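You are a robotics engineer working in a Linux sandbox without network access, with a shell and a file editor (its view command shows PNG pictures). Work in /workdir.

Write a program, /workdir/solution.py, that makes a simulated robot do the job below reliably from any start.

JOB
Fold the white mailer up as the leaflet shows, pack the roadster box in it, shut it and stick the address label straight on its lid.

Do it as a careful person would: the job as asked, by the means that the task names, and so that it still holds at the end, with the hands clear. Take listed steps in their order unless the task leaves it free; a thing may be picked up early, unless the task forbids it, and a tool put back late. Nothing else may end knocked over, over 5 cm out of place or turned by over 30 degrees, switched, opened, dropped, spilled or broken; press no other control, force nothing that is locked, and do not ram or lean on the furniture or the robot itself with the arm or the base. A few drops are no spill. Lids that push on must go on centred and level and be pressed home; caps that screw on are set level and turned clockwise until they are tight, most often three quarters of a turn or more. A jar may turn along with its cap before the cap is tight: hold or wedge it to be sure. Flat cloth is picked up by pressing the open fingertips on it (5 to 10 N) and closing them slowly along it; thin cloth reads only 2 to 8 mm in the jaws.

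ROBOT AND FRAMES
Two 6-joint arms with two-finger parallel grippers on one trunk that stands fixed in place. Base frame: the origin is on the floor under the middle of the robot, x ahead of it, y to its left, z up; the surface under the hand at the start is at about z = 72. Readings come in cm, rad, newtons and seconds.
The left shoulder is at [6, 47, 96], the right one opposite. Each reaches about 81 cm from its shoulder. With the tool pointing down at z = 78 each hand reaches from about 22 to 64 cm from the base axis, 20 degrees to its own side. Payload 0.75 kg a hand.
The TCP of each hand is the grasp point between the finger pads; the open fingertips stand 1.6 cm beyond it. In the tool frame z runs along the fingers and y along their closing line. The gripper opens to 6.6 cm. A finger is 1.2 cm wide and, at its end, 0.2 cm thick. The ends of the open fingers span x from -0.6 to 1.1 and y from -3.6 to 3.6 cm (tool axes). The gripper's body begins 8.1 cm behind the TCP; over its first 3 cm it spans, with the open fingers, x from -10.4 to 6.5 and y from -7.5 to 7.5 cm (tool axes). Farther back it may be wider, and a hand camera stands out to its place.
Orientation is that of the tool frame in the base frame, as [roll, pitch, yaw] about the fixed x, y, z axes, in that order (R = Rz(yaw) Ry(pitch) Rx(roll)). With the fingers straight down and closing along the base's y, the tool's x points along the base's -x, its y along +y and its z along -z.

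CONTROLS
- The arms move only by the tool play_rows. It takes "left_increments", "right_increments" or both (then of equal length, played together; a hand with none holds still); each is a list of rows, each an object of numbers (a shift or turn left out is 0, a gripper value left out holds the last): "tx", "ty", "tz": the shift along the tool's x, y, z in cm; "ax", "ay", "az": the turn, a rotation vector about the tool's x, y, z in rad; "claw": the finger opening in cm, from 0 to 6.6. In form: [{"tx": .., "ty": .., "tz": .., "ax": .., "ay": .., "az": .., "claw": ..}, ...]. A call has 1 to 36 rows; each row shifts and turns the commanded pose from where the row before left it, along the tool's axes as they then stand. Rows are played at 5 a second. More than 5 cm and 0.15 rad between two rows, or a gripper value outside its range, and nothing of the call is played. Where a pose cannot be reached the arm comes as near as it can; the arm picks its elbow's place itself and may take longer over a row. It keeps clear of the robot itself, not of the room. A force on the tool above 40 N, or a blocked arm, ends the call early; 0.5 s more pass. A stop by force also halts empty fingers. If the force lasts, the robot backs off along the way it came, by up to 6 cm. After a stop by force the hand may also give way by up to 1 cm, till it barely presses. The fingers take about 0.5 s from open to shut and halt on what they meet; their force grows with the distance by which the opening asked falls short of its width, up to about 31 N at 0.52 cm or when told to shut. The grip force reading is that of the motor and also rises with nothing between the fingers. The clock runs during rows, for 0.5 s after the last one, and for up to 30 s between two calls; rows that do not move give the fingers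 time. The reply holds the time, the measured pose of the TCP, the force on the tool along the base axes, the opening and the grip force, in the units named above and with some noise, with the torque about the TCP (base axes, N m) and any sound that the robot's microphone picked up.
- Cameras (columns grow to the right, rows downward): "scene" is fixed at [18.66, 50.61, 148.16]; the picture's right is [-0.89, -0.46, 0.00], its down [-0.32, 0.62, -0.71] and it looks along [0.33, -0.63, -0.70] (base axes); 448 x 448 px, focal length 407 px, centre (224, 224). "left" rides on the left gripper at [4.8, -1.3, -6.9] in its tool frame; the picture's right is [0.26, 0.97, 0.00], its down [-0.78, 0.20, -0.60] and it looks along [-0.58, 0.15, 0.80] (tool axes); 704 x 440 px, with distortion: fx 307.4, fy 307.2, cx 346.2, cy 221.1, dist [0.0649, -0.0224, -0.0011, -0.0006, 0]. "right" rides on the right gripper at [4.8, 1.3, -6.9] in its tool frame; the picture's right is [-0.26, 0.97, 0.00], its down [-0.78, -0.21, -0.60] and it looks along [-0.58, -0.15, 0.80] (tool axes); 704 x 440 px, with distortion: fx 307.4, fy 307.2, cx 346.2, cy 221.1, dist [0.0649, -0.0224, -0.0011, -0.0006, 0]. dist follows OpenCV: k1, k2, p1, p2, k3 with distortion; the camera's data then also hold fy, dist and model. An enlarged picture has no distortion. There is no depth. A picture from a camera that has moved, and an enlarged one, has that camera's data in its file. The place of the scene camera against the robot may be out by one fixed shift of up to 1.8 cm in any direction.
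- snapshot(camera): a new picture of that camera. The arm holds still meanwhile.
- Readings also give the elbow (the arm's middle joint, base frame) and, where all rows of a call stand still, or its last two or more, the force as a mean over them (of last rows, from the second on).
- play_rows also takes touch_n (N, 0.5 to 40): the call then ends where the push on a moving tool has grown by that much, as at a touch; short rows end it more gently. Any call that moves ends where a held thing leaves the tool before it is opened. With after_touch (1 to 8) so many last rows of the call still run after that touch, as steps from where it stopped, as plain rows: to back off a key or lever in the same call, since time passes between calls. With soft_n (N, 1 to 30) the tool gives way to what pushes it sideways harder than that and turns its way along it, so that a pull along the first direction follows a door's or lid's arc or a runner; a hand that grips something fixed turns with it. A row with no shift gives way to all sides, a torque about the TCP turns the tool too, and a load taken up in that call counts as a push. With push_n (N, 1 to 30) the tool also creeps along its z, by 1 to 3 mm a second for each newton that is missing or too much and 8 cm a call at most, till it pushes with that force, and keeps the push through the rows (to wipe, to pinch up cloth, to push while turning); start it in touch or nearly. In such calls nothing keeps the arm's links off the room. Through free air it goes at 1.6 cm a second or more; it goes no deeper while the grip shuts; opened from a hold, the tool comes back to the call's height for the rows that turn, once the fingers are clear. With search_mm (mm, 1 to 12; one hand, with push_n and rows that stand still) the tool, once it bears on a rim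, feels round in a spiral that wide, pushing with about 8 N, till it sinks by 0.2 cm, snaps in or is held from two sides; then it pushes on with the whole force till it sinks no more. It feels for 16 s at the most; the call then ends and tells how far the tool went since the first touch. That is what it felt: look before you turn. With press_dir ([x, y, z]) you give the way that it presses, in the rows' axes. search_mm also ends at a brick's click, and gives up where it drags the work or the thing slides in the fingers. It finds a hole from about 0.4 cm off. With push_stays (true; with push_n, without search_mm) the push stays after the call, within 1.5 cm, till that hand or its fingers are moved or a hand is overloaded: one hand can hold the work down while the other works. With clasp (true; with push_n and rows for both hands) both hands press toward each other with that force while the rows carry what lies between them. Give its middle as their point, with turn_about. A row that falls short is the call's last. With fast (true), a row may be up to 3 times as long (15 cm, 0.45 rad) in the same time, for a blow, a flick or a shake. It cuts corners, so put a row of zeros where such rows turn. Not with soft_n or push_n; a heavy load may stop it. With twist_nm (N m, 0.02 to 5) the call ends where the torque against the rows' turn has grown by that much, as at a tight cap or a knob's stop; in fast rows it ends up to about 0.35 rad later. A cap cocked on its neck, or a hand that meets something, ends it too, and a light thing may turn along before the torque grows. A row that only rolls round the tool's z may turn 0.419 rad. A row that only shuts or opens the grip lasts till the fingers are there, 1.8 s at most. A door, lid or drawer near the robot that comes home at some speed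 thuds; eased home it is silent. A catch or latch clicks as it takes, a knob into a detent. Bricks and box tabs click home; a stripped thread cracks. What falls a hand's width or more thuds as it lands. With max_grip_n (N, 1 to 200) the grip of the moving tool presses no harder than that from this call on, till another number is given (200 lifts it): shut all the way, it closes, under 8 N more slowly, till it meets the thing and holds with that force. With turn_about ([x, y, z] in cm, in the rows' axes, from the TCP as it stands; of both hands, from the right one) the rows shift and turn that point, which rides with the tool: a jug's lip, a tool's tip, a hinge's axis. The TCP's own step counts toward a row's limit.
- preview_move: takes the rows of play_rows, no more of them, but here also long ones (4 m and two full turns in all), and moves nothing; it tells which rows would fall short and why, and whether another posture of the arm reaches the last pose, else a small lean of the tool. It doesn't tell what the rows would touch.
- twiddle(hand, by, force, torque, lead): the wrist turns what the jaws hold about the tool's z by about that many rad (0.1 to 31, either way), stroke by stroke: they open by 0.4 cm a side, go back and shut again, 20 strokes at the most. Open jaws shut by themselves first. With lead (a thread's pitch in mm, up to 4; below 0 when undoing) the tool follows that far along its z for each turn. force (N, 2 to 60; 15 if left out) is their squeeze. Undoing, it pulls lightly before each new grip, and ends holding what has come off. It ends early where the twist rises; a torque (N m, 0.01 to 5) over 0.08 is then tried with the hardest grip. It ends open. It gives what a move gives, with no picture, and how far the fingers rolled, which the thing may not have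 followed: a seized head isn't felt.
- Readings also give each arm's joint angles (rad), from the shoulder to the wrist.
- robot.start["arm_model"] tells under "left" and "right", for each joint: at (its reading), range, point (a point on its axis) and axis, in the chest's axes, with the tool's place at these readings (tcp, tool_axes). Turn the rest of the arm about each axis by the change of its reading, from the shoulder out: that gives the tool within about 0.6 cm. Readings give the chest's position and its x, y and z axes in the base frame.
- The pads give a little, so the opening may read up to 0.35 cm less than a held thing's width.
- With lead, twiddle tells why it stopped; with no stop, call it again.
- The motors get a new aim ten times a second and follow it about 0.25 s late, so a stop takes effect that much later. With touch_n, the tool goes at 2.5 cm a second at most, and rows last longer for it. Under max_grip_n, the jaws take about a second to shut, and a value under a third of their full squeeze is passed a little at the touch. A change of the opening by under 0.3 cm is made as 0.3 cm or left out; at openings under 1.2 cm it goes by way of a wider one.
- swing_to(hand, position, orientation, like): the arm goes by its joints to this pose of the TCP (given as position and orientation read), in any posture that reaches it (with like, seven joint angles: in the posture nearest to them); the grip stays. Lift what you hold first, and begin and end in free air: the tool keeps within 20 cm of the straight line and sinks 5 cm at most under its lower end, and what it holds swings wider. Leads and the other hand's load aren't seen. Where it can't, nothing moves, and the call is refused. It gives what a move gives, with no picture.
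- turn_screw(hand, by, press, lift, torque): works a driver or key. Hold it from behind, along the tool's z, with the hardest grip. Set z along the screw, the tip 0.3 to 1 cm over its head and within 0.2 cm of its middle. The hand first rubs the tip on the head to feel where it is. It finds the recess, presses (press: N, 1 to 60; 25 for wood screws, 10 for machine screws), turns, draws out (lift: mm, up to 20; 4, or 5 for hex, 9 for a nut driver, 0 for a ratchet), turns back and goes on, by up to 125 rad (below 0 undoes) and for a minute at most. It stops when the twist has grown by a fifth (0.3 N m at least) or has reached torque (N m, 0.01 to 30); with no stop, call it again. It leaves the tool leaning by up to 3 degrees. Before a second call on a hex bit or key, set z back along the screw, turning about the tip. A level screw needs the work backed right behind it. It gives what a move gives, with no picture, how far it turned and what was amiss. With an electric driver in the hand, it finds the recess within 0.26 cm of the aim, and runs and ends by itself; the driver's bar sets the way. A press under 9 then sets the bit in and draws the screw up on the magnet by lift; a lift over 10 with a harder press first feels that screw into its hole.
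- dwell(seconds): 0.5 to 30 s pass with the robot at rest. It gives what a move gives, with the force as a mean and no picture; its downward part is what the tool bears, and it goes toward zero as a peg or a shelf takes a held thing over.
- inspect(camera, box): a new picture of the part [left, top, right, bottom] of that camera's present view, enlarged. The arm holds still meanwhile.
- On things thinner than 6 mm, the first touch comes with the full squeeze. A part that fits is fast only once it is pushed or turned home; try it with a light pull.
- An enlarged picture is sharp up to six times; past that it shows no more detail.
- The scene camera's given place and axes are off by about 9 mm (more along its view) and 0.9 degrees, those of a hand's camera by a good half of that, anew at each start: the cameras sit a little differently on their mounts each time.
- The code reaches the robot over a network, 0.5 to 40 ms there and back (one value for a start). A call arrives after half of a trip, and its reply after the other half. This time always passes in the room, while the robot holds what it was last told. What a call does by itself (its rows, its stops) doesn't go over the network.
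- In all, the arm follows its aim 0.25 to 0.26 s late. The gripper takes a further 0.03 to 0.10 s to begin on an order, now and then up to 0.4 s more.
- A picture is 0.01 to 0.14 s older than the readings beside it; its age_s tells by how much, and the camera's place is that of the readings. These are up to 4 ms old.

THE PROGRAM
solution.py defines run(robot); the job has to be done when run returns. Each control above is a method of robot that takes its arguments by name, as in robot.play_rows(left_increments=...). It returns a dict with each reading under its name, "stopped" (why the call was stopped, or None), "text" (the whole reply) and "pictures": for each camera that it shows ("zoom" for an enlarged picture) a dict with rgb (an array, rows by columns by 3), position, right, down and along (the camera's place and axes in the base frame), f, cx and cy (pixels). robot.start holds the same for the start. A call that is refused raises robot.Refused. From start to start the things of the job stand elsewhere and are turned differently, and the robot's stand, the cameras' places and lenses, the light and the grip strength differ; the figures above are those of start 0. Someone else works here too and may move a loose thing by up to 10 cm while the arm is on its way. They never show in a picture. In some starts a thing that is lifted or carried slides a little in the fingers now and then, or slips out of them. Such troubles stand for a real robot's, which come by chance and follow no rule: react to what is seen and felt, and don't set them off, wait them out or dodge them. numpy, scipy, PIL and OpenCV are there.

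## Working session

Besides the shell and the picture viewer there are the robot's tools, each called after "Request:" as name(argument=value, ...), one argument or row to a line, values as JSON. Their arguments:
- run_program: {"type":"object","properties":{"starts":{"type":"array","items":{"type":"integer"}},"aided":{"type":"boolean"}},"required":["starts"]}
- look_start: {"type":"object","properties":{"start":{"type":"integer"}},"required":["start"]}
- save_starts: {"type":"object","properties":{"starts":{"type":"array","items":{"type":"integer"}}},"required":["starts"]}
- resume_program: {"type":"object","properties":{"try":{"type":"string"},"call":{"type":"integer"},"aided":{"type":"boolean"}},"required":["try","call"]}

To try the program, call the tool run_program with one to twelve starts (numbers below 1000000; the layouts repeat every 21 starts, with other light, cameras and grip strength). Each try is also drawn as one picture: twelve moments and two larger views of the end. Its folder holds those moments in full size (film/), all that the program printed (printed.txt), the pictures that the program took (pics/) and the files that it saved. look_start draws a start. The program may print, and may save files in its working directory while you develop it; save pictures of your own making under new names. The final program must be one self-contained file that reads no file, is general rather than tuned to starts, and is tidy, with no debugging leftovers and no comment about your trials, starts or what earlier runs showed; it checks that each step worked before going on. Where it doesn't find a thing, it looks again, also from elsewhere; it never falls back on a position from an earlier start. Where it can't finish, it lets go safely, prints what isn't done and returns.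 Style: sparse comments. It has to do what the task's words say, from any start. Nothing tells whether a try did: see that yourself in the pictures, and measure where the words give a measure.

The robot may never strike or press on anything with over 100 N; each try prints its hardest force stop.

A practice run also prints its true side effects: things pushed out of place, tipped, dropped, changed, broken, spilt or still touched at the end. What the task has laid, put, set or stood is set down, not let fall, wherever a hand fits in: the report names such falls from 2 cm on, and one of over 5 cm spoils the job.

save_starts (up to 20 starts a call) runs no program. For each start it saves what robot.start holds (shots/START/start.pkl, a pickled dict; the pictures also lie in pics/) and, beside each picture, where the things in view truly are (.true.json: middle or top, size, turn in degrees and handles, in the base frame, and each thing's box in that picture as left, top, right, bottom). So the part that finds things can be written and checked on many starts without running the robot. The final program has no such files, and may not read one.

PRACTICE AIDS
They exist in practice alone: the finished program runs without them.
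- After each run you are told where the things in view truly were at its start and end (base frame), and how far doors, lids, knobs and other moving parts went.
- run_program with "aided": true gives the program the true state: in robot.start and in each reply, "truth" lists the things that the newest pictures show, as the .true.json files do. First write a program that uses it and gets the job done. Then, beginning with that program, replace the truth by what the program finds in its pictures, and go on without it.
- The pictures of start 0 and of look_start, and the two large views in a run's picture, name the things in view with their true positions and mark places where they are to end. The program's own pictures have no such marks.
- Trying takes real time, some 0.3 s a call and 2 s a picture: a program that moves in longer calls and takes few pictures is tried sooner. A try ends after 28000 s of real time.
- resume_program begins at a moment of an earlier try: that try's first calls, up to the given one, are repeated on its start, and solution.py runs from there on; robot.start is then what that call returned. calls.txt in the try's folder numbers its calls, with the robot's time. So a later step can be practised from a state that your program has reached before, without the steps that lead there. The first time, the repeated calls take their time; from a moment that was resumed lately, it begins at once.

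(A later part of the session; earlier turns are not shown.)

```bash
cd /workdir/dev; cat kin.py arm.py geo.py card.py
```

```text
import numpy as np, cv2, json, pickle, time, re
from scipy.spatial.transform import Rotation as Rot
from PIL import Image
np.set_printoptions(precision=2, suppress=True, linewidth=200)

def C(a): return np.cos(np.radians(a))
def S(a): return np.sin(np.radians(a))
def rx(a): return np.array([[1, 0, 0], [0, C(a), -S(a)], [0, S(a), C(a)]])
def ry(a): return np.array([[C(a), 0, S(a)], [0, 1, 0], [-S(a), 0, C(a)]])
def rz(a): return np.array([[C(a), -S(a), 0], [S(a), C(a), 0], [0, 0, 1]])
def unit(v): v = np.array(v, float); return v / np.linalg.norm(v)
def frame(z, y):
    z = unit(z); y = np.array(y, float); y = unit(y - z * (y @ z))
    return np.column_stack([np.cross(y, z), y, z])
DOWN = frame([0, 0, -1], [0, 1, 0])
FLANGE = ry(-90) @ DOWN
SIDE = {"left": -1, "right": 1}
UPPER, BEND, FORE, HAND = np.hypot(30, 5.955), np.arctan2(5.955, 30), 30.0, 20.0
def shoulder(h): return np.array([6, -47 * SIDE[h], 96.0])
def links(h, q):
    """A point on each joint's axis, the axes, and the tool's axes."""
    s = SIDE[h]; d = np.degrees(q)
    Z = rz(s * d[0]); A = Z @ ry(d[1] + d[2] - 90); B = A @ rx(s * d[3]); D = B @ ry(d[4])
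    o = shoulder(h); e = o + UPPER * Z @ [np.sin(q[1] + BEND), 0, np.cos(q[1] + BEND)]; w = e + FORE * A[:, 0]
    return np.array([o, o, e, w, w, w]), np.array([s * Z[:, 2], Z[:, 1], Z[:, 1], s * A[:, 0], B[:, 1], s * D[:, 0]]), D @ rx(s * d[5]) @ FLANGE
def fk(h, q):
    at, _, R = links(h, q)
    return at[5] + HAND * R[:, 2], R
def wrap(a): return (a + np.pi) % (2 * np.pi) - np.pi
def ik(h, p, R, near):
    s = SIDE[h]
    w = p - HAND * R[:, 2] - shoulder(h)
    yaw = np.arctan2(w[1], w[0]); r = np.hypot(w[0], w[1]); D = np.hypot(r, w[2])
    if D > UPPER + FORE - 0.05: return None
    a = np.arccos((UPPER ** 2 + D * D - FORE ** 2) / (2 * UPPER * D)); b = np.arccos((FORE ** 2 + D * D - UPPER ** 2) / (2 * FORE * D))
    el = np.arctan2(w[2], r)
    q1 = np.pi / 2 - el - a - BEND; pitch = b - el
    W = (rz(np.degrees(yaw)) @ ry(np.degrees(pitch))).T @ R @ FLANGE.T
    best = None
    for k in (1, -1):
        q5 = k * np.arccos(np.clip(W[0, 0], -1, 1))
        q = np.array([s * yaw, q1, pitch + np.pi / 2 - q1, s * np.arctan2(k * W[1, 0], -k * W[2, 0]), q5, s * np.arctan2(k * W[0, 1], k * W[0, 2])])
        q[[3, 5]] = near[[3, 5]] + wrap(q[[3, 5]] - near[[3, 5]])
        if best is None or np.abs(q - near).sum() < np.abs(best - near).sum(): best = q
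    return best
def joints(r, h): return np.delete(np.array(r[h + "_joint angles"], float), 2)
def pose_of(r, h): return np.array(r[h + "_position"], float), Rot.from_euler("xyz", r[h + "_orientation"]).as_matrix()
def angle(R): return np.degrees(np.linalg.norm(Rot.from_matrix(R).as_rotvec()))

KEYS = ("tx", "ty", "tz", "ax", "ay", "az", "claw")
TIP = np.array([0.25, 0, 1.6])
def rv(x): return Rot.from_rotvec(x).as_matrix()
def log3(R): return Rot.from_matrix(R).as_rotvec()
STIFF = np.array([170, 330, 300, 35, 100, 35])
LIMITS = np.array([[-3.05, -1.81, .04, -3.05, -1.83, -3.05], [3.05, 1.22, 3.1, 3.05, 2.19, 3.05]])
ZERO = np.zeros(3)
def jac(h, q):
    at, axes, R = links(h, q)
    return np.cross(axes, at[5] + R @ (TIP + [0, 0, HAND]) - at).T / 100

class Arm:
    def __init__(s, h, start):
        s.h = h
        s.q = joints(start, h)
        s.cal = np.zeros(12)
        s.learnt = np.zeros((2, 6))
        s.read(start)
        s.cmd = pose_of(start, h); s.qc = s.q.copy(); s.qd = s.q.copy()
        s.claw = min(start[h + "_grip_width"], 6.6)
        s.goal = s.pose()
        s.run = np.zeros(6); s.f = ZERO; s.ff = np.zeros(6)
    def read(s, r):
        q = joints(r, s.h); q2 = ik(s.h, *pose_of(r, s.h), q)
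        s.q = q2 if q2 is not None and np.abs(q2 - q).max() < .01 else q
        s.force = np.array(r[s.h + "_force"]); s.width = r[s.h + "_grip_width"]
    def lag(s, q):
        """How far each joint comes to rest from its command after moving up (row 0) or down (row 1)."""
        at, axes, R = links(s.h, q)
        lever = lambda p, n: -np.cross(axes, p - at)[:, 2] * (np.arange(6) < n)
        load = .0981 * (.75 * lever(at[2], 2) + .4 * lever(at[3], 3) + .9 * lever(at[5] + R @ [-1, 0, 7], 6))
        sag = load * [0, .185, .11, .35, .38, .3]; band = np.abs(load) * [0, .1, .045, 0, 0, 0] + [.18, .5, .35, .1, .28, .15]
        return np.radians([sag - band, sag + band]) + s.learnt
    def learn(s):
        miss = s.q - s.qc - s.lag(s.q)
        for j in np.flatnonzero(np.abs(s.run) > .012):
            k = int(s.run[j] < 0); d = np.clip(miss[k, j], -.015, .015)
            s.learnt[k, j] += .3 * d
    def base(s):
        B = rv(s.cal[9:12]); c = np.array([35, 0, 72.])
        return B, c - B @ c + s.cal[6:9]
    def pose(s, q=None):
        p, R = fk(s.h, (s.q if q is None else q) + s.cal[:6]); B, t = s.base()
        return B @ (p + R @ TIP) + t, B @ R
    def solve(s, p, R, near):
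        B, t = s.base()
        q = ik(s.h, B.T @ (p - R @ TIP - t), B.T @ R, near + s.cal[:6])
        return None if q is None else q - s.cal[:6]

DATA = []
class Stopped(Exception): pass
class Rig:
    def __init__(s, robot):
        s.robot = robot; s.last = robot.start; s.high = 10
        s.arm = {h: Arm(h, robot.start) for h in SIDE}
    def took(s, r):
        s.last = r
        for a in s.arm.values(): a.read(r)
        return r
    def move(s, speed=10., free=True, wait=0, carry=False, **kw):
        paths = {h: kw.pop(h) for h in SIDE if h in kw}
        n = max(len(p) for p in paths.values())
        pts = {h: [] for h in paths}; leg = []
        cur = {h: (*s.arm[h].goal, s.arm[h].claw, s.arm[h].f) for h in paths}
        for i in range(n):
            nxt = {}
            for h, path in paths.items():
                w = path[min(i, len(path) - 1)]
                nxt[h] = (np.array(w[0], float), cur[h][1] if len(w) < 2 or w[1] is None else w[1], cur[h][2] if len(w) < 3 or w[2] is None else w[2], ZERO if len(w) < 4 else np.array(w[3], float))
            m = max(1, *[int(np.ceil(max(np.linalg.norm(nxt[h][0] - cur[h][0]) / (speed / 5), angle(cur[h][1].T @ nxt[h][1]) / min(5.5, speed * .8), np.linalg.norm(nxt[h][3] - cur[h][3]) / max(4, speed)) - 1e-6)) for h in paths])
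            for h in paths:
                (p0, R0, c0, f0), (p1, R1, c1, f1) = cur[h], nxt[h]; d = log3(R0.T @ R1)
                pts[h] += [(p0 + (p1 - p0) * k / m, R0 @ rv(d * k / m), c0 + (c1 - c0) * k / m, f0 + (f1 - f0) * k / m) for k in range(1, m + 1)]
            cur = nxt; leg += [i] * m
        plan = {}
        for h in paths:
            a = s.arm[h]; q, e, run, ff = a.qd, a.qc - a.qd - a.ff, a.run.copy(), a.ff; plan[h] = [(a.cmd, a.claw)]
            for p, R, c, f in pts[h] + pts[h][-1:] * wait:
                q2 = a.solve(p, R, q)
                if q2 is None: raise RuntimeError(f"{h} cannot reach {p}")
                ff2 = jac(h, q2 + a.cal[:6]).T @ f / STIFF
                d = q2 - q + (ff2 - ff) * (np.abs(ff2) > np.abs(ff)); q, ff = q2, ff2
                run = np.where(d * run < -1e-12, d, run + d); lag = a.lag(q)
                e = e + np.clip(np.where(run > 0, -lag[0], -lag[1]) - e, -.03, .03) * np.clip(np.abs(run) / .003, 0, 1)
                plan[h].append((fk(h, q + e + ff), c))
            pts[h] = plan[h][-1][0], q, q + e + ff, (p, R), c, run, f, ff
        rows = {h: [] for h in paths}; leg += leg[-1:] * wait; legs = []
        for i in range(1, len(plan[h])):
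            step = {h: (plan[h][i - 1][0][1].T @ (plan[h][i][0][0] - plan[h][i - 1][0][0]), log3(plan[h][i - 1][0][1].T @ plan[h][i][0][1])) for h in paths}
            n = 1 + int(max(max(np.linalg.norm(t) / 4.8, np.linalg.norm(w) / .14) for t, w in step.values()))
            legs += [leg[i - 1]] * n
            for h, (t, w) in step.items():
                rows[h] += [dict(zip(KEYS, map(float, [*(rv(-w * k / n) @ t / n), *(w / n), np.clip(plan[h][i][1], 0, 6.6)]))) for k in range(n)]
        for i in range(0, len(rows[h]), 36):
            r = s.took(s.robot.play_rows(**{h + "_increments": rows[h][i:i + 36] for h in rows}, **kw))
            if r["stopped"]:
                if carry or "left the tool" not in r["stopped"]: raise Stopped(r["stopped"])
                print("slip", r["stopped"]); row = re.search(r"row (\d+)", r["stopped"]); k = legs[min(i + int(row[1]) - 1, len(legs) - 1)] if row else -1
                for h, a in s.arm.items():
                    goal, f = a.goal, a.f; s.sync(h)
                    if h not in paths: s.move(**{h: [(*goal, None, f)]}, free=False, speed=5)
                return s.move(speed, free, wait, **{h: p[min(k, len(p) - 1):] for h, p in paths.items()}, **kw)
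        for h in paths:
            a = s.arm[h]; a.cmd, a.qd, a.qc, a.goal, a.claw, a.run, a.f, a.ff = pts[h]
            if np.linalg.norm(a.pose()[0] - a.goal[0]) > (1.5 if free else 3.5): raise Stopped(f"the {h} hand did not get there ")
            if free and not a.f.any():
                DATA.append((h, a.qc.copy(), a.q.copy(), a.run.copy(), a.qd.copy(), a.force.copy(), speed)); a.learn()
    def touch(s, h, way, most, force=3., speed=1.5):
        """Moves straight on till the tool meets something, and tells whether it did."""
        a = s.arm[h]; p, R = a.cmd; n = int(np.ceil(most * 5 / speed))
        r = s.took(s.robot.play_rows(**{h + "_increments": [dict(zip(KEYS, map(float, R.T @ way * most / n)))] * n}, touch_n=force))
        if r["stopped"] and "as was asked" not in r["stopped"]: raise Stopped(r["stopped"])
        a.run = a.q - a.qd; a.qd = a.q.copy(); a.goal = a.pose()
        a.qc = a.q - np.where(a.run > 0, *a.lag(a.q)); a.cmd = fk(h, a.qc)
        return bool(r["stopped"])
    def jaws(s, h, claw, rows=3, **kw):
        s.arm[h].claw = claw
        s.took(s.robot.play_rows(**{h + "_increments": [dict(claw=claw)] * rows}, **kw))
        return s.arm[h].width
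    def aloft(s, h, p, R):
        """The same tool pose, high enough for the wrist to turn freely."""
        w = p - 21.6 * R[:, 2] - shoulder(h); up = max(0, s.high - w[2])
        flat = w * [1, 1, 0]; most = np.sqrt(57 ** 2 - (w[2] + up) ** 2)
        return p + up * np.array([0, 0, 1]) - flat * max(0, 1 - most / np.linalg.norm(flat)), R
    def goto(s, h, path, speed=20, then=()):
        """Up, over by the joints, and down along the path."""
        a = s.arm[h]; top = s.aloft(h, *a.goal)
        if np.linalg.norm(top[0] - a.goal[0]) > 2: s.swing_joints(h, s.follow(h, a.q, [a.goal, top])[-1])
        top = s.aloft(h, *path[0][:2]); Q = s.follow(h, s.posture(h, [*path, *then]), [path[0], top])
        s.swing_joints(h, Q[-1])
        if len(path[0]) > 2 and path[0][2] is not None and abs(path[0][2] - a.claw) > .05: s.jaws(h, path[0][2], 1, max_grip_n=200)
        s.swing_joints(h, Q[0]); a.goal = path[0][:2]
        if path[1:]: s.move(**{h: path[1:]}, speed=speed)
    def follow(s, h, q, poses):
        Q = [q]
        for (p0, R, *_), (p1, *_) in zip(poses, poses[1:]):
            for k in np.linspace(0, 1, 9)[1:]:
                q = s.arm[h].solve(p0 + (p1 - p0) * k, R, Q[-1])
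                if q is None: raise Stopped(f"{h} cannot reach {p1}")
                Q.append(np.clip(q, LIMITS[0] + .05, LIMITS[1] - .05))
        return Q
    def posture(s, h, poses):
        """The joint angles for the first pose from which the arm follows all the others best."""
        a = s.arm[h]; best = None
        for near in ([0, 0, 0, 0, 1, 0], [0, 0, 0, 1.5, 1, 0], [0, 0, 0, -1.5, 1, 0], [0, 0, 0, 0, -1, 0], [0, 0, 0, 2.5, 1, -2.5], [0, 0, 0, -2.5, 1, 2.5], [0, 0, 0, 1.5, -1, 2], [0, 0, 0, -1.5, -1, -2]):
            Q = [np.array(near, float)]
            for p, R2, *_ in poses:
                R = R if R2 is None else R2; q = a.solve(p, R, Q[-1])
                if q is None: raise Stopped(f"{h} cannot reach {p}")
                if len(Q) == 1: q[[3, 5]] = wrap(q[[3, 5]])
                Q.append(q)
            Q = np.array(Q[1:]); top = np.abs(Q).max(0)
            cost = top[3] * 1.2 + top[5] * .3 + (Q[0, 4] < 0) * 1.5 + 100 * np.maximum(0, np.maximum(LIMITS[0] + .15 - Q, Q - LIMITS[1] + .15)).max()
            if best is None or cost < best[0]: best = cost, Q[0]
        return best[1]
    def swing(s, h, p, R, claw=None, f=None, then=()):
        s.swing_joints(h, s.posture(h, [(p, R), *then])); s.arm[h].goal = p, R
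        if claw is not None: s.arm[h].claw = claw
    def swing_joints(s, h, q):
        a = s.arm[h]; run = q - a.q; lag = a.lag(q); qc = q - np.where(run > 0, lag[0], lag[1]); cmd = fk(h, qc)
        r = s.took(s.robot.swing_to(hand=h, position=cmd[0].tolist(), orientation=Rot.from_matrix(cmd[1]).as_euler("xyz").tolist(), like=np.insert(qc, 2, 0).tolist()))
        if r["stopped"]: raise Stopped(r["stopped"])
        a.cmd, a.qc, a.qd, a.run, a.goal, a.f, a.ff = cmd, qc, q, run, a.pose(q), ZERO, np.zeros(6)
        DATA.append((h, a.qc.copy(), a.q.copy(), a.run.copy(), a.qd.copy(), a.force.copy(), -1))
    def sync(s, h): s.swing_joints(h, s.arm[h].q.copy())

U, V, UP = np.eye(3)
HANDS = {1: "right", -1: "left"}
def tool(back, cam):
    """Tool axes from the way toward the wrist and the side on which the camera rides."""
    z = -unit(back); x = unit(cam - z * (np.dot(cam, z)))
    return np.column_stack([x, np.cross(z, x), z])
def lean(by, az):
    """Tool leaning by so many degrees toward an azimuth (from +u, toward +v), camera underneath."""
    d = np.array([C(az), S(az), 0])
    return tool(S(by) * d + C(by) * UP, d - UP * 1e-3 if by < 80 else -UP)
def mirror(R):
    return np.diag([-1., 1, 1]) @ R @ np.diag([1., -1, 1])
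class Side:
    """Mailer coordinates for one hand, mirrored for the left one."""
    def __init__(s, M, sign): s.R, s.t = M; s.sign = sign; s.h = HANDS[sign]; s.m = np.array([sign, 1, 1.])
    def __call__(s, p, R=None, claw=None, f=ZERO):
        if R is not None: R = s.R @ (R if s.sign > 0 else mirror(R))
        return s.R @ (s.m * p) + s.t, R, claw, s.R @ (s.m * f)
def tipat(p, R, w, side):
    """Where the middle between the tips has to be for the finger on that side to have its tip at p."""
    y = R[:, 1] * np.sign(R[:, 1] @ side)
    return np.array(p, float) - y * w / 2
def low(R):
    """How far the lowest corner of a fingertip lies under its middle."""
    return .6 * abs(R[2, 0])

T = .28
def both(half): return half + [(-u, v) for u, v in half[::-1]]
PANELS = {"base": (None, None, None, both([(8.83, -5.26), (8.83, 5.26)])),
          "FW": ("base", -5.26, -U, both([(0, -8.92), (.54, -9.06), (.93, -9.46), (1.08, -10), (8.5, -10), (8.5, -5.26)])[:-1]),
          "BW": ("base", 5.26, U, both([(8.5, 5.26), (8.5, 10.07)])),
          "LID": ("BW", 10.07, U, both([(7.71, 10.07), (7.71, 20.22)])),
          "TF": ("LID", 20.22, U, both([(7.18, 20.22), (7.18, 22.3), (6.9, 23.32), (6.1, 24.05), (5.1, 24.3)]))}
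for sign, side in ((1, "R"), (-1, "L")):
    for name, parent, at, outline in (
            ("FE", "FW", 8.5, [(8.5, -9.8), (10.8, -9.62), (13.17, -8.17), (13.17, -5.87), (12.75, -5.5), (8.5, -5.5)]),
            ("BE", "BW", 8.5, [(8.5, 5.5), (12.75, 5.5), (13.17, 5.87), (13.17, 8.17), (10.8, 9.6), (8.5, 9.78)]),
            ("LW", "LID", 7.71, [(7.71, 10.26), (8.55, 10.48), (9.28, 11.02), (9.93, 11.82), (11.48, 14.6), (11.48, 18.13), (7.71, 19.47)]),
            ("OW", "base", 8.83, [(8.83, -5.3), (13.63, -5.3), (13.63, 5.3), (8.83, 5.3)]),
            ("WT", side + "OW", 13.63, [(13.63, -4.9), (14.31, -4.9), (14.31, 4.9), (13.63, 4.9)]),
            ("IW", side + "WT", 14.31, [(14.31, -4.9), (18.68, -4.6), (18.68, 4.6), (14.31, 4.9)])):
        PANELS[side + name] = (parent, sign * at, -sign * V, [(sign * u, v) for u, v in outline[::sign]])
def placed(folds):
    """Each panel's turn and shift from the flat blank, for the given fold angles."""
    out = {"base": (np.eye(3), ZERO)}
    for name, (parent, at, axis, _) in list(PANELS.items())[1:]:
        R, t = out[parent]; c = np.abs(np.cross(UP, axis)) * at + UP * T / 2; Q = rv(axis * np.radians(folds.get(name, 0)))
        out[name] = R @ Q, R @ (c - Q @ c) + t
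    return out
def spot(folds, name, u, v, z=0):
    R, t = placed(folds)[name]
    return R @ [u, v, z] + t
def _fill(outline, step=.5):
    P = np.array(outline, np.float32); G = np.stack(np.meshgrid(*[np.arange(a, b, step) for a, b in zip(P.min(0), P.max(0))]), -1).reshape(-1, 2)
    G = [p for p in G if cv2.pointPolygonTest(P, tuple(map(float, p)), False) > 0] + [a + (b - a) * k for a, b in zip(P, np.roll(P, 1, 0)) for k in np.arange(0, 1, step / np.linalg.norm(b - a))]
    return np.c_[G, np.full(len(G), T / 2)]
FILL = {n: _fill(p[3]) for n, p in PANELS.items()}
```

```bash
cd /workdir/dev; cat dbg.py ops0.py ops1.py ops2.py
```

```text
SHORT = lambda n: "".join(w[0] for w in n.replace("white mailer ", "").split()).upper() if n not in ("white mailer lid",) else "LID"
class Dbg:
    def __init__(s, g):
        s.g = g; s.n = 0; s.T = {}; s.sc = g.robot.start["pictures"].get("scene"); s.note(g.robot.start)
    def note(s, r):
        new = {t["name"]: t for t in r.get("truth", [])}; s.T.update(new)
        return " ".join(f"{SHORT(n)}={t['now']:.0f}" for n, t in sorted(new.items()) if "now" in t and abs(t["now"]) > .5) + (f" M={new['white mailer']['centre']} {new['white mailer']['yaw']} t{new['white mailer']['tilt']}" if "white mailer" in new else "")
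    def M(s):
        m = s.T["white mailer"]; return rz(m["yaw"]), np.array([*m["centre"][:2], 72.0])
    def shot(s, tag, cam="scene", at=None, w=60):
        if cam == "scene":
            if s.sc is None: s.sc = s.g.robot.snapshot(camera="scene")["pictures"]["scene"]
            P = s.M()[1] + [0, 0, 3] if at is None else at
            d = P - s.sc["position"]; c = np.array([d @ s.sc["right"], d @ s.sc["down"]]) / (d @ s.sc["along"]) * s.sc["f"] + 224
            c = np.clip(c, w, 448 - w)
            r = s.g.robot.inspect(camera="scene", box=[int(c[0] - w), int(c[1] - w), int(c[0] + w), int(c[1] + w)]); im = r["pictures"]["zoom"]["rgb"]
        else:
            r = s.g.robot.snapshot(camera=cam); im = r["pictures"][cam]["rgb"]
        im = np.ascontiguousarray(im).copy(); cv2.putText(im, f"{s.n} {tag}", (5, 20), 0, .7, (255, 255, 0), 2)
        Image.fromarray(im).save(f"d{s.n:03d}.png"); print(f"[{s.n}] {tag}:", s.note(r)); s.n += 1
    def zoom(s, tag, cam, box):
        r = s.g.robot.inspect(camera=cam, box=box); im = np.ascontiguousarray(r["pictures"]["zoom"]["rgb"]).copy(); cv2.putText(im, f"{s.n} {tag}", (5, 20), 0, .7, (255, 255, 0), 2)
        Image.fromarray(im).save(f"d{s.n:03d}.png"); print(f"[{s.n}] {tag}:", " ".join(f"{SHORT(t['name'])}={t['now']:.1f}" for t in r.get("truth", []) if "now" in t)); s.n += 1; s.note(r)
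    def at(s, h, tag=""):
        a = s.g.arm[h]; R, t = s.M(); p = a.pose()[0]
        print("   ", tag, h[0], "tip", R.T @ (p - t), "err", R.T @ (p - a.goal[0]), "F", (R.T @ a.force).round(1), "w", a.width)
CAL8 = dict(left=[1.44, .62, -.49, -5.93, -.56, .87, -.56, -.6, -.06, .37, -.78, -.65], right=[-.46, -.58, .65, 1.17, .74, -1.32, .53, -.02, .07, -.18, -.02, -.01])
def cal8(g):
    for h, c in CAL8.items():
        c = np.array(c); c[:6] = np.radians(c[:6]); c[9:] = np.radians(c[9:]); g.arm[h].cal = c; g.arm[h].goal = g.arm[h].pose()
_log = open("log.txt", "w", buffering=1)
_print = print
def print(*a, **k): _print(*a, **k, file=_log)
def _box(lo, hi, st=1.5):
    ax = [np.linspace(a, b, max(2, int((b - a) / st) + 2)) for a, b in zip(lo, hi)]
    return np.stack(np.meshgrid(*ax), -1).reshape(-1, 3)
BODY = np.vstack([_box([-2.3, -7.5, -10.5], [2.3, 7.5, -8.3]), _box([-3.2, -4, -12.7], [3.2, 4, -8.3]), _box([3, -3, -11], [6.3, 3, -7.5]), _box([-11.2, -2.5, -14.7], [-3, 2.5, -10.7]), _box([-3.5, -3.5, -23], [3.5, 3.5, -12.7])])
def cloud(p, R, w):
    f = [[sx * min(.6 + .33 * s_, 2.7), sy * (w / 2 + t * min(.2 + .42 * s_, 2.5)), -s_] for s_ in np.arange(0, 8.4, .7) for sx in (-1, 0, 1) for sy in (-1, 1) for t in (0, 1)]
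    return np.vstack([BODY, f]) @ R.T + p
def gap(g, h, path):
    from scipy.spatial import cKDTree
    o = g.arm["left" if h == "right" else "right"]; T = cKDTree(cloud(*o.goal, o.claw)); a = g.arm[h]; R, c = a.goal[1], a.claw; d = []; z = []; q = a.qd; Q = []; ob = []; sx = 99
    for w in path:
        R = R if len(w) < 2 or w[1] is None else w[1]; c = c if len(w) < 3 or w[2] is None else w[2]
        P = cloud(w[0], R, c); d.append(T.query(P)[0].min()); sx = min(sx, P[P[:, 2] < 84, 0].min(initial=99) - 18); z.append(P[:len(BODY), 2].min() - 72); ob.append(np.linalg.norm(np.maximum(np.abs((P - [57.1, -33.7, 75.7]) @ rz(-79)) - [5.5, 6, 3.7], 0), axis=1).min()); q = a.solve(w[0], R, q); Q.append(q)
        if q is None: return f"unreachable {w[0]}"
    Q = np.array(Q)
    return f"stand {sx:.1f} gap {min(d):.1f} body z {min(z):.1f} feeder {min(ob):.1f} q4..6 {Q[:, 3:].min(0).round(1)} {Q[:, 3:].max(0).round(1)}"
def clear(p, R, w, folds, other=None, skip=()):
    from scipy.spatial import cKDTree
    P = cloud(np.array(p, float), R, w); B, F = P[:len(BODY)], P[len(BODY):]; out = []
    for X, tag, lim in ((B, "body", 2), (F, "fing", .7)):
        T_ = cKDTree(X); D = {n: T_.query(FILL[n] @ Q.T + t)[0].min() for n, (Q, t) in placed(folds).items() if n not in skip}
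        out.append(tag + " " + " ".join(f"{n}={x:.1f}" for n, x in D.items() if x < lim))
    return f"z {B[:, 2].min():.1f} " + " | ".join(out) + (f" | other {cKDTree(cloud(*other)).query(P)[0].min():.1f}" if other else "")
def rep(g, m, side, tag):
    a = g.arm[m.h]; p, Q = a.pose(); y = Q[:, 1] * np.sign(Q[:, 1] @ (m.R @ (m.m * side)))
    print("   ", tag, m.m * (m.R.T @ (p + y * a.width / 2 - m.t)), (m.m * (m.R.T @ np.array(g.last.get(m.h + "_mean force", a.force)))).round(1), a.width)
class Count:
    def __init__(s, robot): s.r = robot; s.n = 0; s.seen = set(); s.start = robot.start; s.Refused = robot.Refused
    def __getattr__(s, k):
        def call(**kw):
            r = getattr(s.r, k)(**kw); s.n += 1
            t = [l for l in r["text"].split("\n") if l and "joints allow" not in l and not re.match(r"(t|(left_|right_|chest|truth|scene|zoom|left|right)[a-z_ ]*):", l)]
            if t and k not in ("inspect", "snapshot"): print("  !", s.n, " ".join(t).replace("; the commanded pose is now the measured one", "")[:200])
            return r
        return call
def stages(g, d, *steps):
    on = RESUME is None; marks = {}
    for name, f in steps:
        on = on or name == RESUME["name"]
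        if not on: continue
        marks[name] = dict(name=name, n=g.robot.n, arms={h: dict(a.__dict__) for h, a in g.arm.items()}, T=dict(d.T), sc={k: v for k, v in d.sc.items() if k != "rgb"}, keep=dict(d.keep))
        marks[name] = pickle.loads(pickle.dumps(marks[name])); pickle.dump(marks, open("marks.pkl", "wb")); print(f"== {name} @{g.robot.n}")
        f()
def run(robot):
    g = Rig(Count(robot)); cal8(g); d = Dbg(g); d.keep = {}
    if RESUME:
        for h, a in g.arm.items(): a.__dict__.update(RESUME["arms"][h])
        d.T, d.sc, g.robot.n, d.keep = RESUME["T"], RESUME["sc"], RESUME["n"], RESUME["keep"]
    try: go(g, d)
    except Stopped as e:
        print("STOPPED", e)
        for h in SIDE: d.at(h)
        d.shot("stop"); d.shot("stop", cam="left"); d.shot("stop", cam="right")
    finally: pickle.dump(DATA, open("data.pkl", "wb"))
def home(g, *hands):
    for h in hands: g.goto(h, [(np.array([30, -32 * SIDE[h], 93.]), DOWN)])
def approach(g, m, p, R, w, back=4, up=4):
    h = m.h
    p = np.array(p, float); hi = p - R[:, 2] * back; hi2 = hi + UP * up
    g.goto(h, [m(hi2, R, w), m(hi, R), m(p, R)], 12)
def hover(g, m, u, v, by=35, az=0, w=6.6):
    R = lean(by, az); p = np.array([u, v, .28 + low(R)])
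    approach(g, m, p + UP, R, w, 0, 6)
def press(g, h, force=23):
    g.sync(h); p = g.arm[h].goal[0] * [1, 1, 0] + UP * (72.28 + low(g.arm[h].goal[1]))
    g.move(**{h: [(p,), (p, None, None, -force * UP)]}, speed=4, free=False)
def unhold(g, h):
    a = g.arm[h]; p, R = a.pose()
    g.move(**{h: [(p + 3 * UP, R), (p + 11 * UP, R)]}, speed=20)
def leave(g, h, by=6, up=10):
    p, R = g.arm[h].goal
    g.move(**{h: [(p - R[:, 2] * by,), (p - R[:, 2] * by + up * UP,)]}, speed=15)
def wallpt(sv, u, r, a, off=0):
    return np.array([u, sv * (5.26 + r * C(a) + off * S(a)), .14 + r * S(a) - off * C(a)])
def about(axis, a): return rv(unit(axis) * np.radians(a))
def turned(p, R, centre, axis, a):
    Q = about(axis, a); return Q @ (np.array(p, float) - centre) + centre, Q @ R
def shut(g, h, at, force=200):
    g.arm[h].claw = 0
    g.move(**{h: [at]}, speed=2, free=False, wait=3, max_grip_n=9)
    g.move(**{h: [at]}, free=False, wait=2, max_grip_n=force)
def pry(g, d, m, o, E, n, path, cam, tilt=8, G=6, w=5.5, speed=5, hold=None):
    h = m.h; E = np.array([*E, 0.]); arm = g.arm[h]
    R = tool(C(tilt) * UP + S(tilt) * n, cam)
    approach(g, m, tipat(E + n * .5 + UP * .9, R, w, n), R, w, 0); print(gap(g, h, [arm.goal]))
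    if not g.touch(h, -UP, 2): print("no table")
    rep(g, m, n, f"land"); p = arm.goal[0]; out = m(n)[0] - m(ZERO)[0]
    (hold or press)(g, o.h, 20); d.at(o.h, "holder")
    F = -G * out
    g.jaws(h, w - 1.2, 2); rep(g, m, n, f"push")
    g.move(**{h: [(p, None, None, F - 2 * UP)]}, speed=3, free=False); rep(g, m, n, f"load")
    g.move(**{h: [(p + m(x)[0] - m(ZERO)[0], None, None, F + UP) for x in path]}, speed=speed, free=False); rep(g, m, n, f"lift")
def rod(g, d, m, o, sv, top, then=()):
    h = m.h; arm = g.arm[h]
    pry(g, d, m, o, (13.17, 6.9 * sv), U, [4.67 * np.array([C(a) - 1, 0, S(a)]) for a in (13, 26, 40)], -V)
    d.shot('pried', at=m([10, 7 * sv, 0])[0], w=50)
    p = arm.goal[0]; out = m(U)[0] - m(ZERO)[0]
    arm.claw = 6.6; g.move(**{h: [(p + out + UP,), (p + 3 * out + 3 * UP,)]}, max_grip_n=200, free=False)
    R = tool([C(33), 0, S(33)], -V)
    def at(p, f=ZERO): return m(tipat(p, R, 6.6, -UP), R, 6.6, f)
    def arc(a, F=0, u=7.3):
        r = np.interp(a, [10, 35], [3.5, 3.9])
        return at(wallpt(sv, u, r, a, .14) + [0, sv * .6, 0], F * np.array([0, -sv * S(a), C(a)]))
    g.goto(h, [at([16, sv * 8.4, 4])], then=then); g.move(**{h: [at([14.3, sv * 8.5, .8])]}, speed=8)
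    g.move(**{h: [at([13.3, sv * 8.6, .55]), at([11, sv * 9.3, .5])]}, speed=4); rep(g, m, -UP, "low")
    path = [at([9, sv * 9.3, .5]), arc(11, 4, 8.5), arc(16, 6, 7.8), arc(22, 7, 7)] + [arc(a, 7) for a in np.linspace(35, top, 4)]; print(gap(g, h, path))
    g.move(**{h: path}, speed=4, free=False); d.at(h); d.shot("rod", w=90)
    if then: return
    g.move(**{h: [arc(a) for a in np.linspace(top, top / 2 - 8, 4)[1:]]}, speed=6, free=False)
    leave(g, h, 7, 5)
def front(g, d, m, o, to):
    h = m.h; arm = g.arm[h]; hinge = np.array([8.5, -5.26, .14])
    R = tool(UP, -U); p = np.array([10.3, -5.26, 1.9])
    def edge(a, w, z=None): return m([10.3, -5.3 - 4.5 * C(a) + w / 2, z or max(.8, 4.5 * S(a) - 2.3)], R, w)
    g.goto(h, [edge(0, 4.8, 7)])
    g.move(**{h: [edge(0, 4.8, .9)]}, speed=7)
    g.move(**{h: [edge(a, 4.8) for a in (35, 48, 60, 72)]}, speed=3, free=False); d.shot("arc", cam=h)
    shut(g, h, m(p, R, 0)); d.at(h); d.shot("pinched", cam=h)
    unhold(g, o.h); home(g, o.h); d.shot("free")
    def at(m, a): return m(*turned(p - UP * .5 * min(1, max(a, 0) / 20), R, hinge, -U, a), 0)
    g.move(**{h: [at(m, a) for a in (10, 20, 30, 40, 48)]}, speed=5, free=False); d.at(h); d.shot(f"over", at=m(hinge)[0], w=70)
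    g.took(g.robot.dwell(seconds=25))
    g.move(**{h: [at(m, a) for a in (40, 25, 10, -5)]}, speed=7, free=False)
    g.move(**{h: [at(Side(to, m.sign), -5)]}, speed=5, free=False)
    arm.claw = 4; g.move(**{h: [arm.goal[:1]]}, free=False, wait=2); leave(g, h, 6, 3); d.shot("done", cam=h)
def back(g, d, m, o):
    h = m.h; arm = g.arm[h]; hinge = np.array([0, 5.26, .14])
    rod(g, d, m, o, 1, 64); d.shot("left", w=70, at=m([8, 7, 3])[0])
def back2(g, d, m, o):
    h = m.h; arm = g.arm[h]; hinge = np.array([0, 5.26, .14])
    R = tool([.35, -.25, 1], -U); n = np.array([0, -S(28), C(28)]); p = np.array([12.3, 6.3, .55])
    g.goto(h, [m(p + 6 * n, R, 0)]); print(gap(g, h, [m(p, R, 0)]))
    g.move(**{h: [m(p + 2.5 * n), m(p), m(p, None, None, -4 * UP)]}, speed=5, free=False, wait=5); d.at(h); d.shot("press", w=70, at=m([8, 7, 3])[0])
    g.move(**{h: [m(p + 4 * n), m(p + 4 * n + [4, 0, 4])]}, speed=15); d.shot("flat", w=70, at=m([8, 7, 3])[0])
    def pose(a, lid=None, drift=0, off=0, w=6.6, u=6.5, F=0, tilt=30, raised=0):
        lid = a if lid is None else lid
        rad = np.array([0, C(lid), S(lid)]); nrm = np.array([0, -S(lid), C(lid)])
        R = tool(C(tilt) * (C(raised) * U + S(raised) * nrm) + S(tilt) * rad, -rad)
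        return m(tipat(hinge + U * u - V * drift + 4.81 * np.array([0, C(a), S(a)]) + rad * 5.7 - nrm * (off + .14), R, w, -nrm), R, w, F * nrm - UP * np.interp(a, [90, 110], [0, 9]))
    over = [(75, 75, .4), (90, 90, 1.1), (105, 105, 2), (115, 115, 2.8), (125, 123, 3.3), (135, 128, 3.4), (141, 125, 3.4)]
    path = [pose(15, off=1.6, u=13.5, raised=33), pose(15, off=1.6, u=10, raised=33), pose(20, off=.5, u=7.5, raised=28), pose(35, u=6.5, raised=14, F=1), pose(50, F=2), pose(60, w=2.5, F=2)]
    g.goto(h, path[:1], then=path + [pose(*x) for x in over]); print(gap(g, h, path))
    for x in path[1:]: g.move(**{h: [x]}, speed=7, free=False); d.at(h)
    d.shot("out", w=90)
    shut(g, h, pose(62, None, 0, -.14, 0)); d.at(h); d.shot("pinched", cam=h)
    if arm.width < .08: raise Stopped("missed")
    unhold(g, o.h); home(g, o.h); d.shot("free", w=90)
    for A in (over[:3], over[3:4], over[4:5], over[5:6], over[6:]):
        path = [pose(*a, -.14, 0) for a in A]; print(gap(g, h, path))
        g.move(**{h: path}, speed=6, free=False); d.at(h); d.shot(f"{A[-1]}", w=90)
    g.took(g.robot.dwell(seconds=25))
    for a in ((138, 100, 3.4), (135, 85, 3.4), (105, 70, 2.5), (82, 68, 2)): g.move(**{h: [pose(*a, -.14, 0)]}, speed=8, free=False); d.at(h); d.shot("back", w=90)
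    arm.claw = 4; g.move(**{h: [arm.goal[:1]]}, free=False, wait=2); leave(g, h, 8, 3); d.shot("done", cam=h); home(g, h); d.shot("done", w=90)
def finger(R, w, side, depth=8):
    """Points along the edges of one finger (or both, for side None), from the middle between the tips."""
    ks = (-1, 1) if side is None else (np.sign(R[:, 1] @ side),)
    return np.array([[x * min(.6 + .33 * s, 2.7), k * (w / 2 + (min(.2 + .42 * s, 2.5) if t else .085 * s)), -s] for k in ks for s in np.arange(0, depth, .15) for x in (-1, 0, 1) for t in (0, 1)]) @ R.T
def against(folds, name, u, v, R, w=0, side=None, depth=4):
    """Where the tool has to be for a finger to bear on a panel's outer face with its tip over (u, v)."""
    Q, t = placed(folds)[name]; tip = ZERO if side is None else -tipat(ZERO, R, w, side)
    P = (finger(R, w, side, depth) - tip) @ Q + [u, v, 0]; outline = np.array(PANELS[name][3], np.float32)
    on = [p[2] for p in P if cv2.pointPolygonTest(outline, (float(p[0]), float(p[1])), False) >= 0]
    return Q @ [u, v, -max(on, default=0)] + t - tip
def hold(g, d, m, to=None):
    h = m.h; R = tool([S(25), 0, C(25)], -U); p = np.array([3.2, -5.26, 1.8])
    def edge(a, w, z=None): return m([3.2 + ((z or 1.8) - 1.8) * .47, -5.4 - 4.74 * C(a) + w / 2, z or 1.8], R, w)
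    g.goto(h, [edge(50, 5, 8)]); g.move(**{h: [edge(50, 5)]}, speed=8)
    g.move(**{h: [edge(a, 4) for a in (70, 84)]}, speed=3, free=False)
    shut(g, h, m(p, R, 0)); d.at(h)
    if to: g.move(**{h: [Side(to, m.sign)(p, R)]}, speed=5, free=False)
def bear(g, h, force=15):
    g.sync(h); p = g.arm[h].goal[0]
    g.move(**{h: [(p, None, None, -force * UP)]}, speed=4, free=False)
def ear(g, d, m, sv):
    h = m.h; name = "RBE" if sv > 0 else "RFE"; wall = "BW" if sv > 0 else "FW"; w = 5.5 if sv > 0 else 0
    def at(e, a, rho=3, up=0):
        R = tool([np.interp(e, [10, 100], [.42, .1]), np.interp(e, [10, 100], [0, -.1]), 1] if sv > 0 else [.1, 0, 1], -U)
        return m(against({wall: a if sv > 0 else 90, name: e}, name, 8.5 + rho, sv * 7.5, R, w, V if w else None) - R[:, 2] * up, R, w)
    path = [at(-15, 74, 3.3), at(10, 82), at(35, 86), at(60, 88), at(80, 88), at(100, 88), at(120, 88), at(132, 88), at(144, 88)]
    g.goto(h, [at(-15, 74, 3.8, 6)], then=path); print(gap(g, h, path))
    g.move(**{h: path[:1]}, speed=10); g.move(**{h: path[1:]}, speed=6, free=False); d.at(h); d.shot("ear", w=70)
    g.took(g.robot.dwell(seconds=12))
    g.move(**{h: [at(125, 88, 3.3), at(100, 86, 3.7), at(65, 82, 4), at(62, 82, 4, 6)]}, speed=8, free=False); d.shot("rest", w=70)
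def flap(a, top): return dict(ROW=a, RWT=min(top * .7, 60 + top / 6), RIW=top - min(top * .7, 60 + top / 6))
def pryflap(g, d, m, o):
    h = m.h; E = np.array([18.68, -.8, 0])
    pry(g, d, m, o, E[:2], U, [spot(flap(*x), "RIW", *E) - E for x in ((0, 13), (0, 26), (3, 38), (8, 46))], V, hold=bear)
    d.shot('pried', at=m([12, 0, 0])[0], w=50)
    p = g.arm[h].goal[0]; out = m(U)[0] - m(ZERO)[0]
    g.move(**{h: [(p + 2 * out + UP,), (p + 5 * out + 2 * UP,)]}, max_grip_n=200, free=False); d.shot("rest", at=m([12, 0, 0])[0], w=50)
def roll(g, d, m):
    h = m.h; arm = g.arm[h]
    def tilt(by): return tool([S(by), -.1, C(by)], V)
    def edge(a, top, out=0):
        R = tilt(12); return m(spot(flap(a, top), "RIW", 18.68, 0, .1) + R[:, 2] * 1.1 + U * (.62 + out), R, 0)
    def at(a, top, by, w=0, rho=3.2):
        R = tilt(by)
        return m(against(flap(a, top), "RIW", 14.31 + rho, 0, R, w, -U if w else None, .4), R, w)
    up = [[edge(2, 18), edge(8, 30)], [edge(20, 40), edge(36, 48)], [at(55, 54, 12), at(72, 56, 12)]]
    over = [[at(84, 60, 10, 2), at(90, 68, 8, 4)], [at(92, 80, 4, 4.6), at(92, 95, 2, 4.6)], [at(92, 115, 2, 4.3), at(92, 135, 2, 3.5)], [at(91, 150, 2, 2.8), at(90, 165, 1, 1.9)]]
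    g.goto(h, [m([21, 0, 3], tilt(12), 0)], then=sum(up + over, [])); print(gap(g, h, sum(up + over, [])))
    g.move(**{h: [m([20.3, 0, .3]), m([19.3, 0, .3])]}, speed=4, free=False); d.at(h); d.shot("under", at=m([12, 0, 0])[0], w=50)
    for x in up + over: g.move(**{h: x}, speed=5, free=False); d.at(h); d.shot("roll", at=m([8, 0, 3])[0], w=50)
    d.shot("roll", cam=h)
    shut(g, h, m([8.49, 0, 1.7], tilt(0), 0), 20); d.at(h); d.shot("shut", at=m([8, 0, 3])[0], w=50)
    arm.claw = 3; g.move(**{h: [arm.goal[:1]]}, free=False, wait=2, max_grip_n=200); leave(g, h, 6, 3); d.shot("done", cam=h); d.shot("done", w=70)
```

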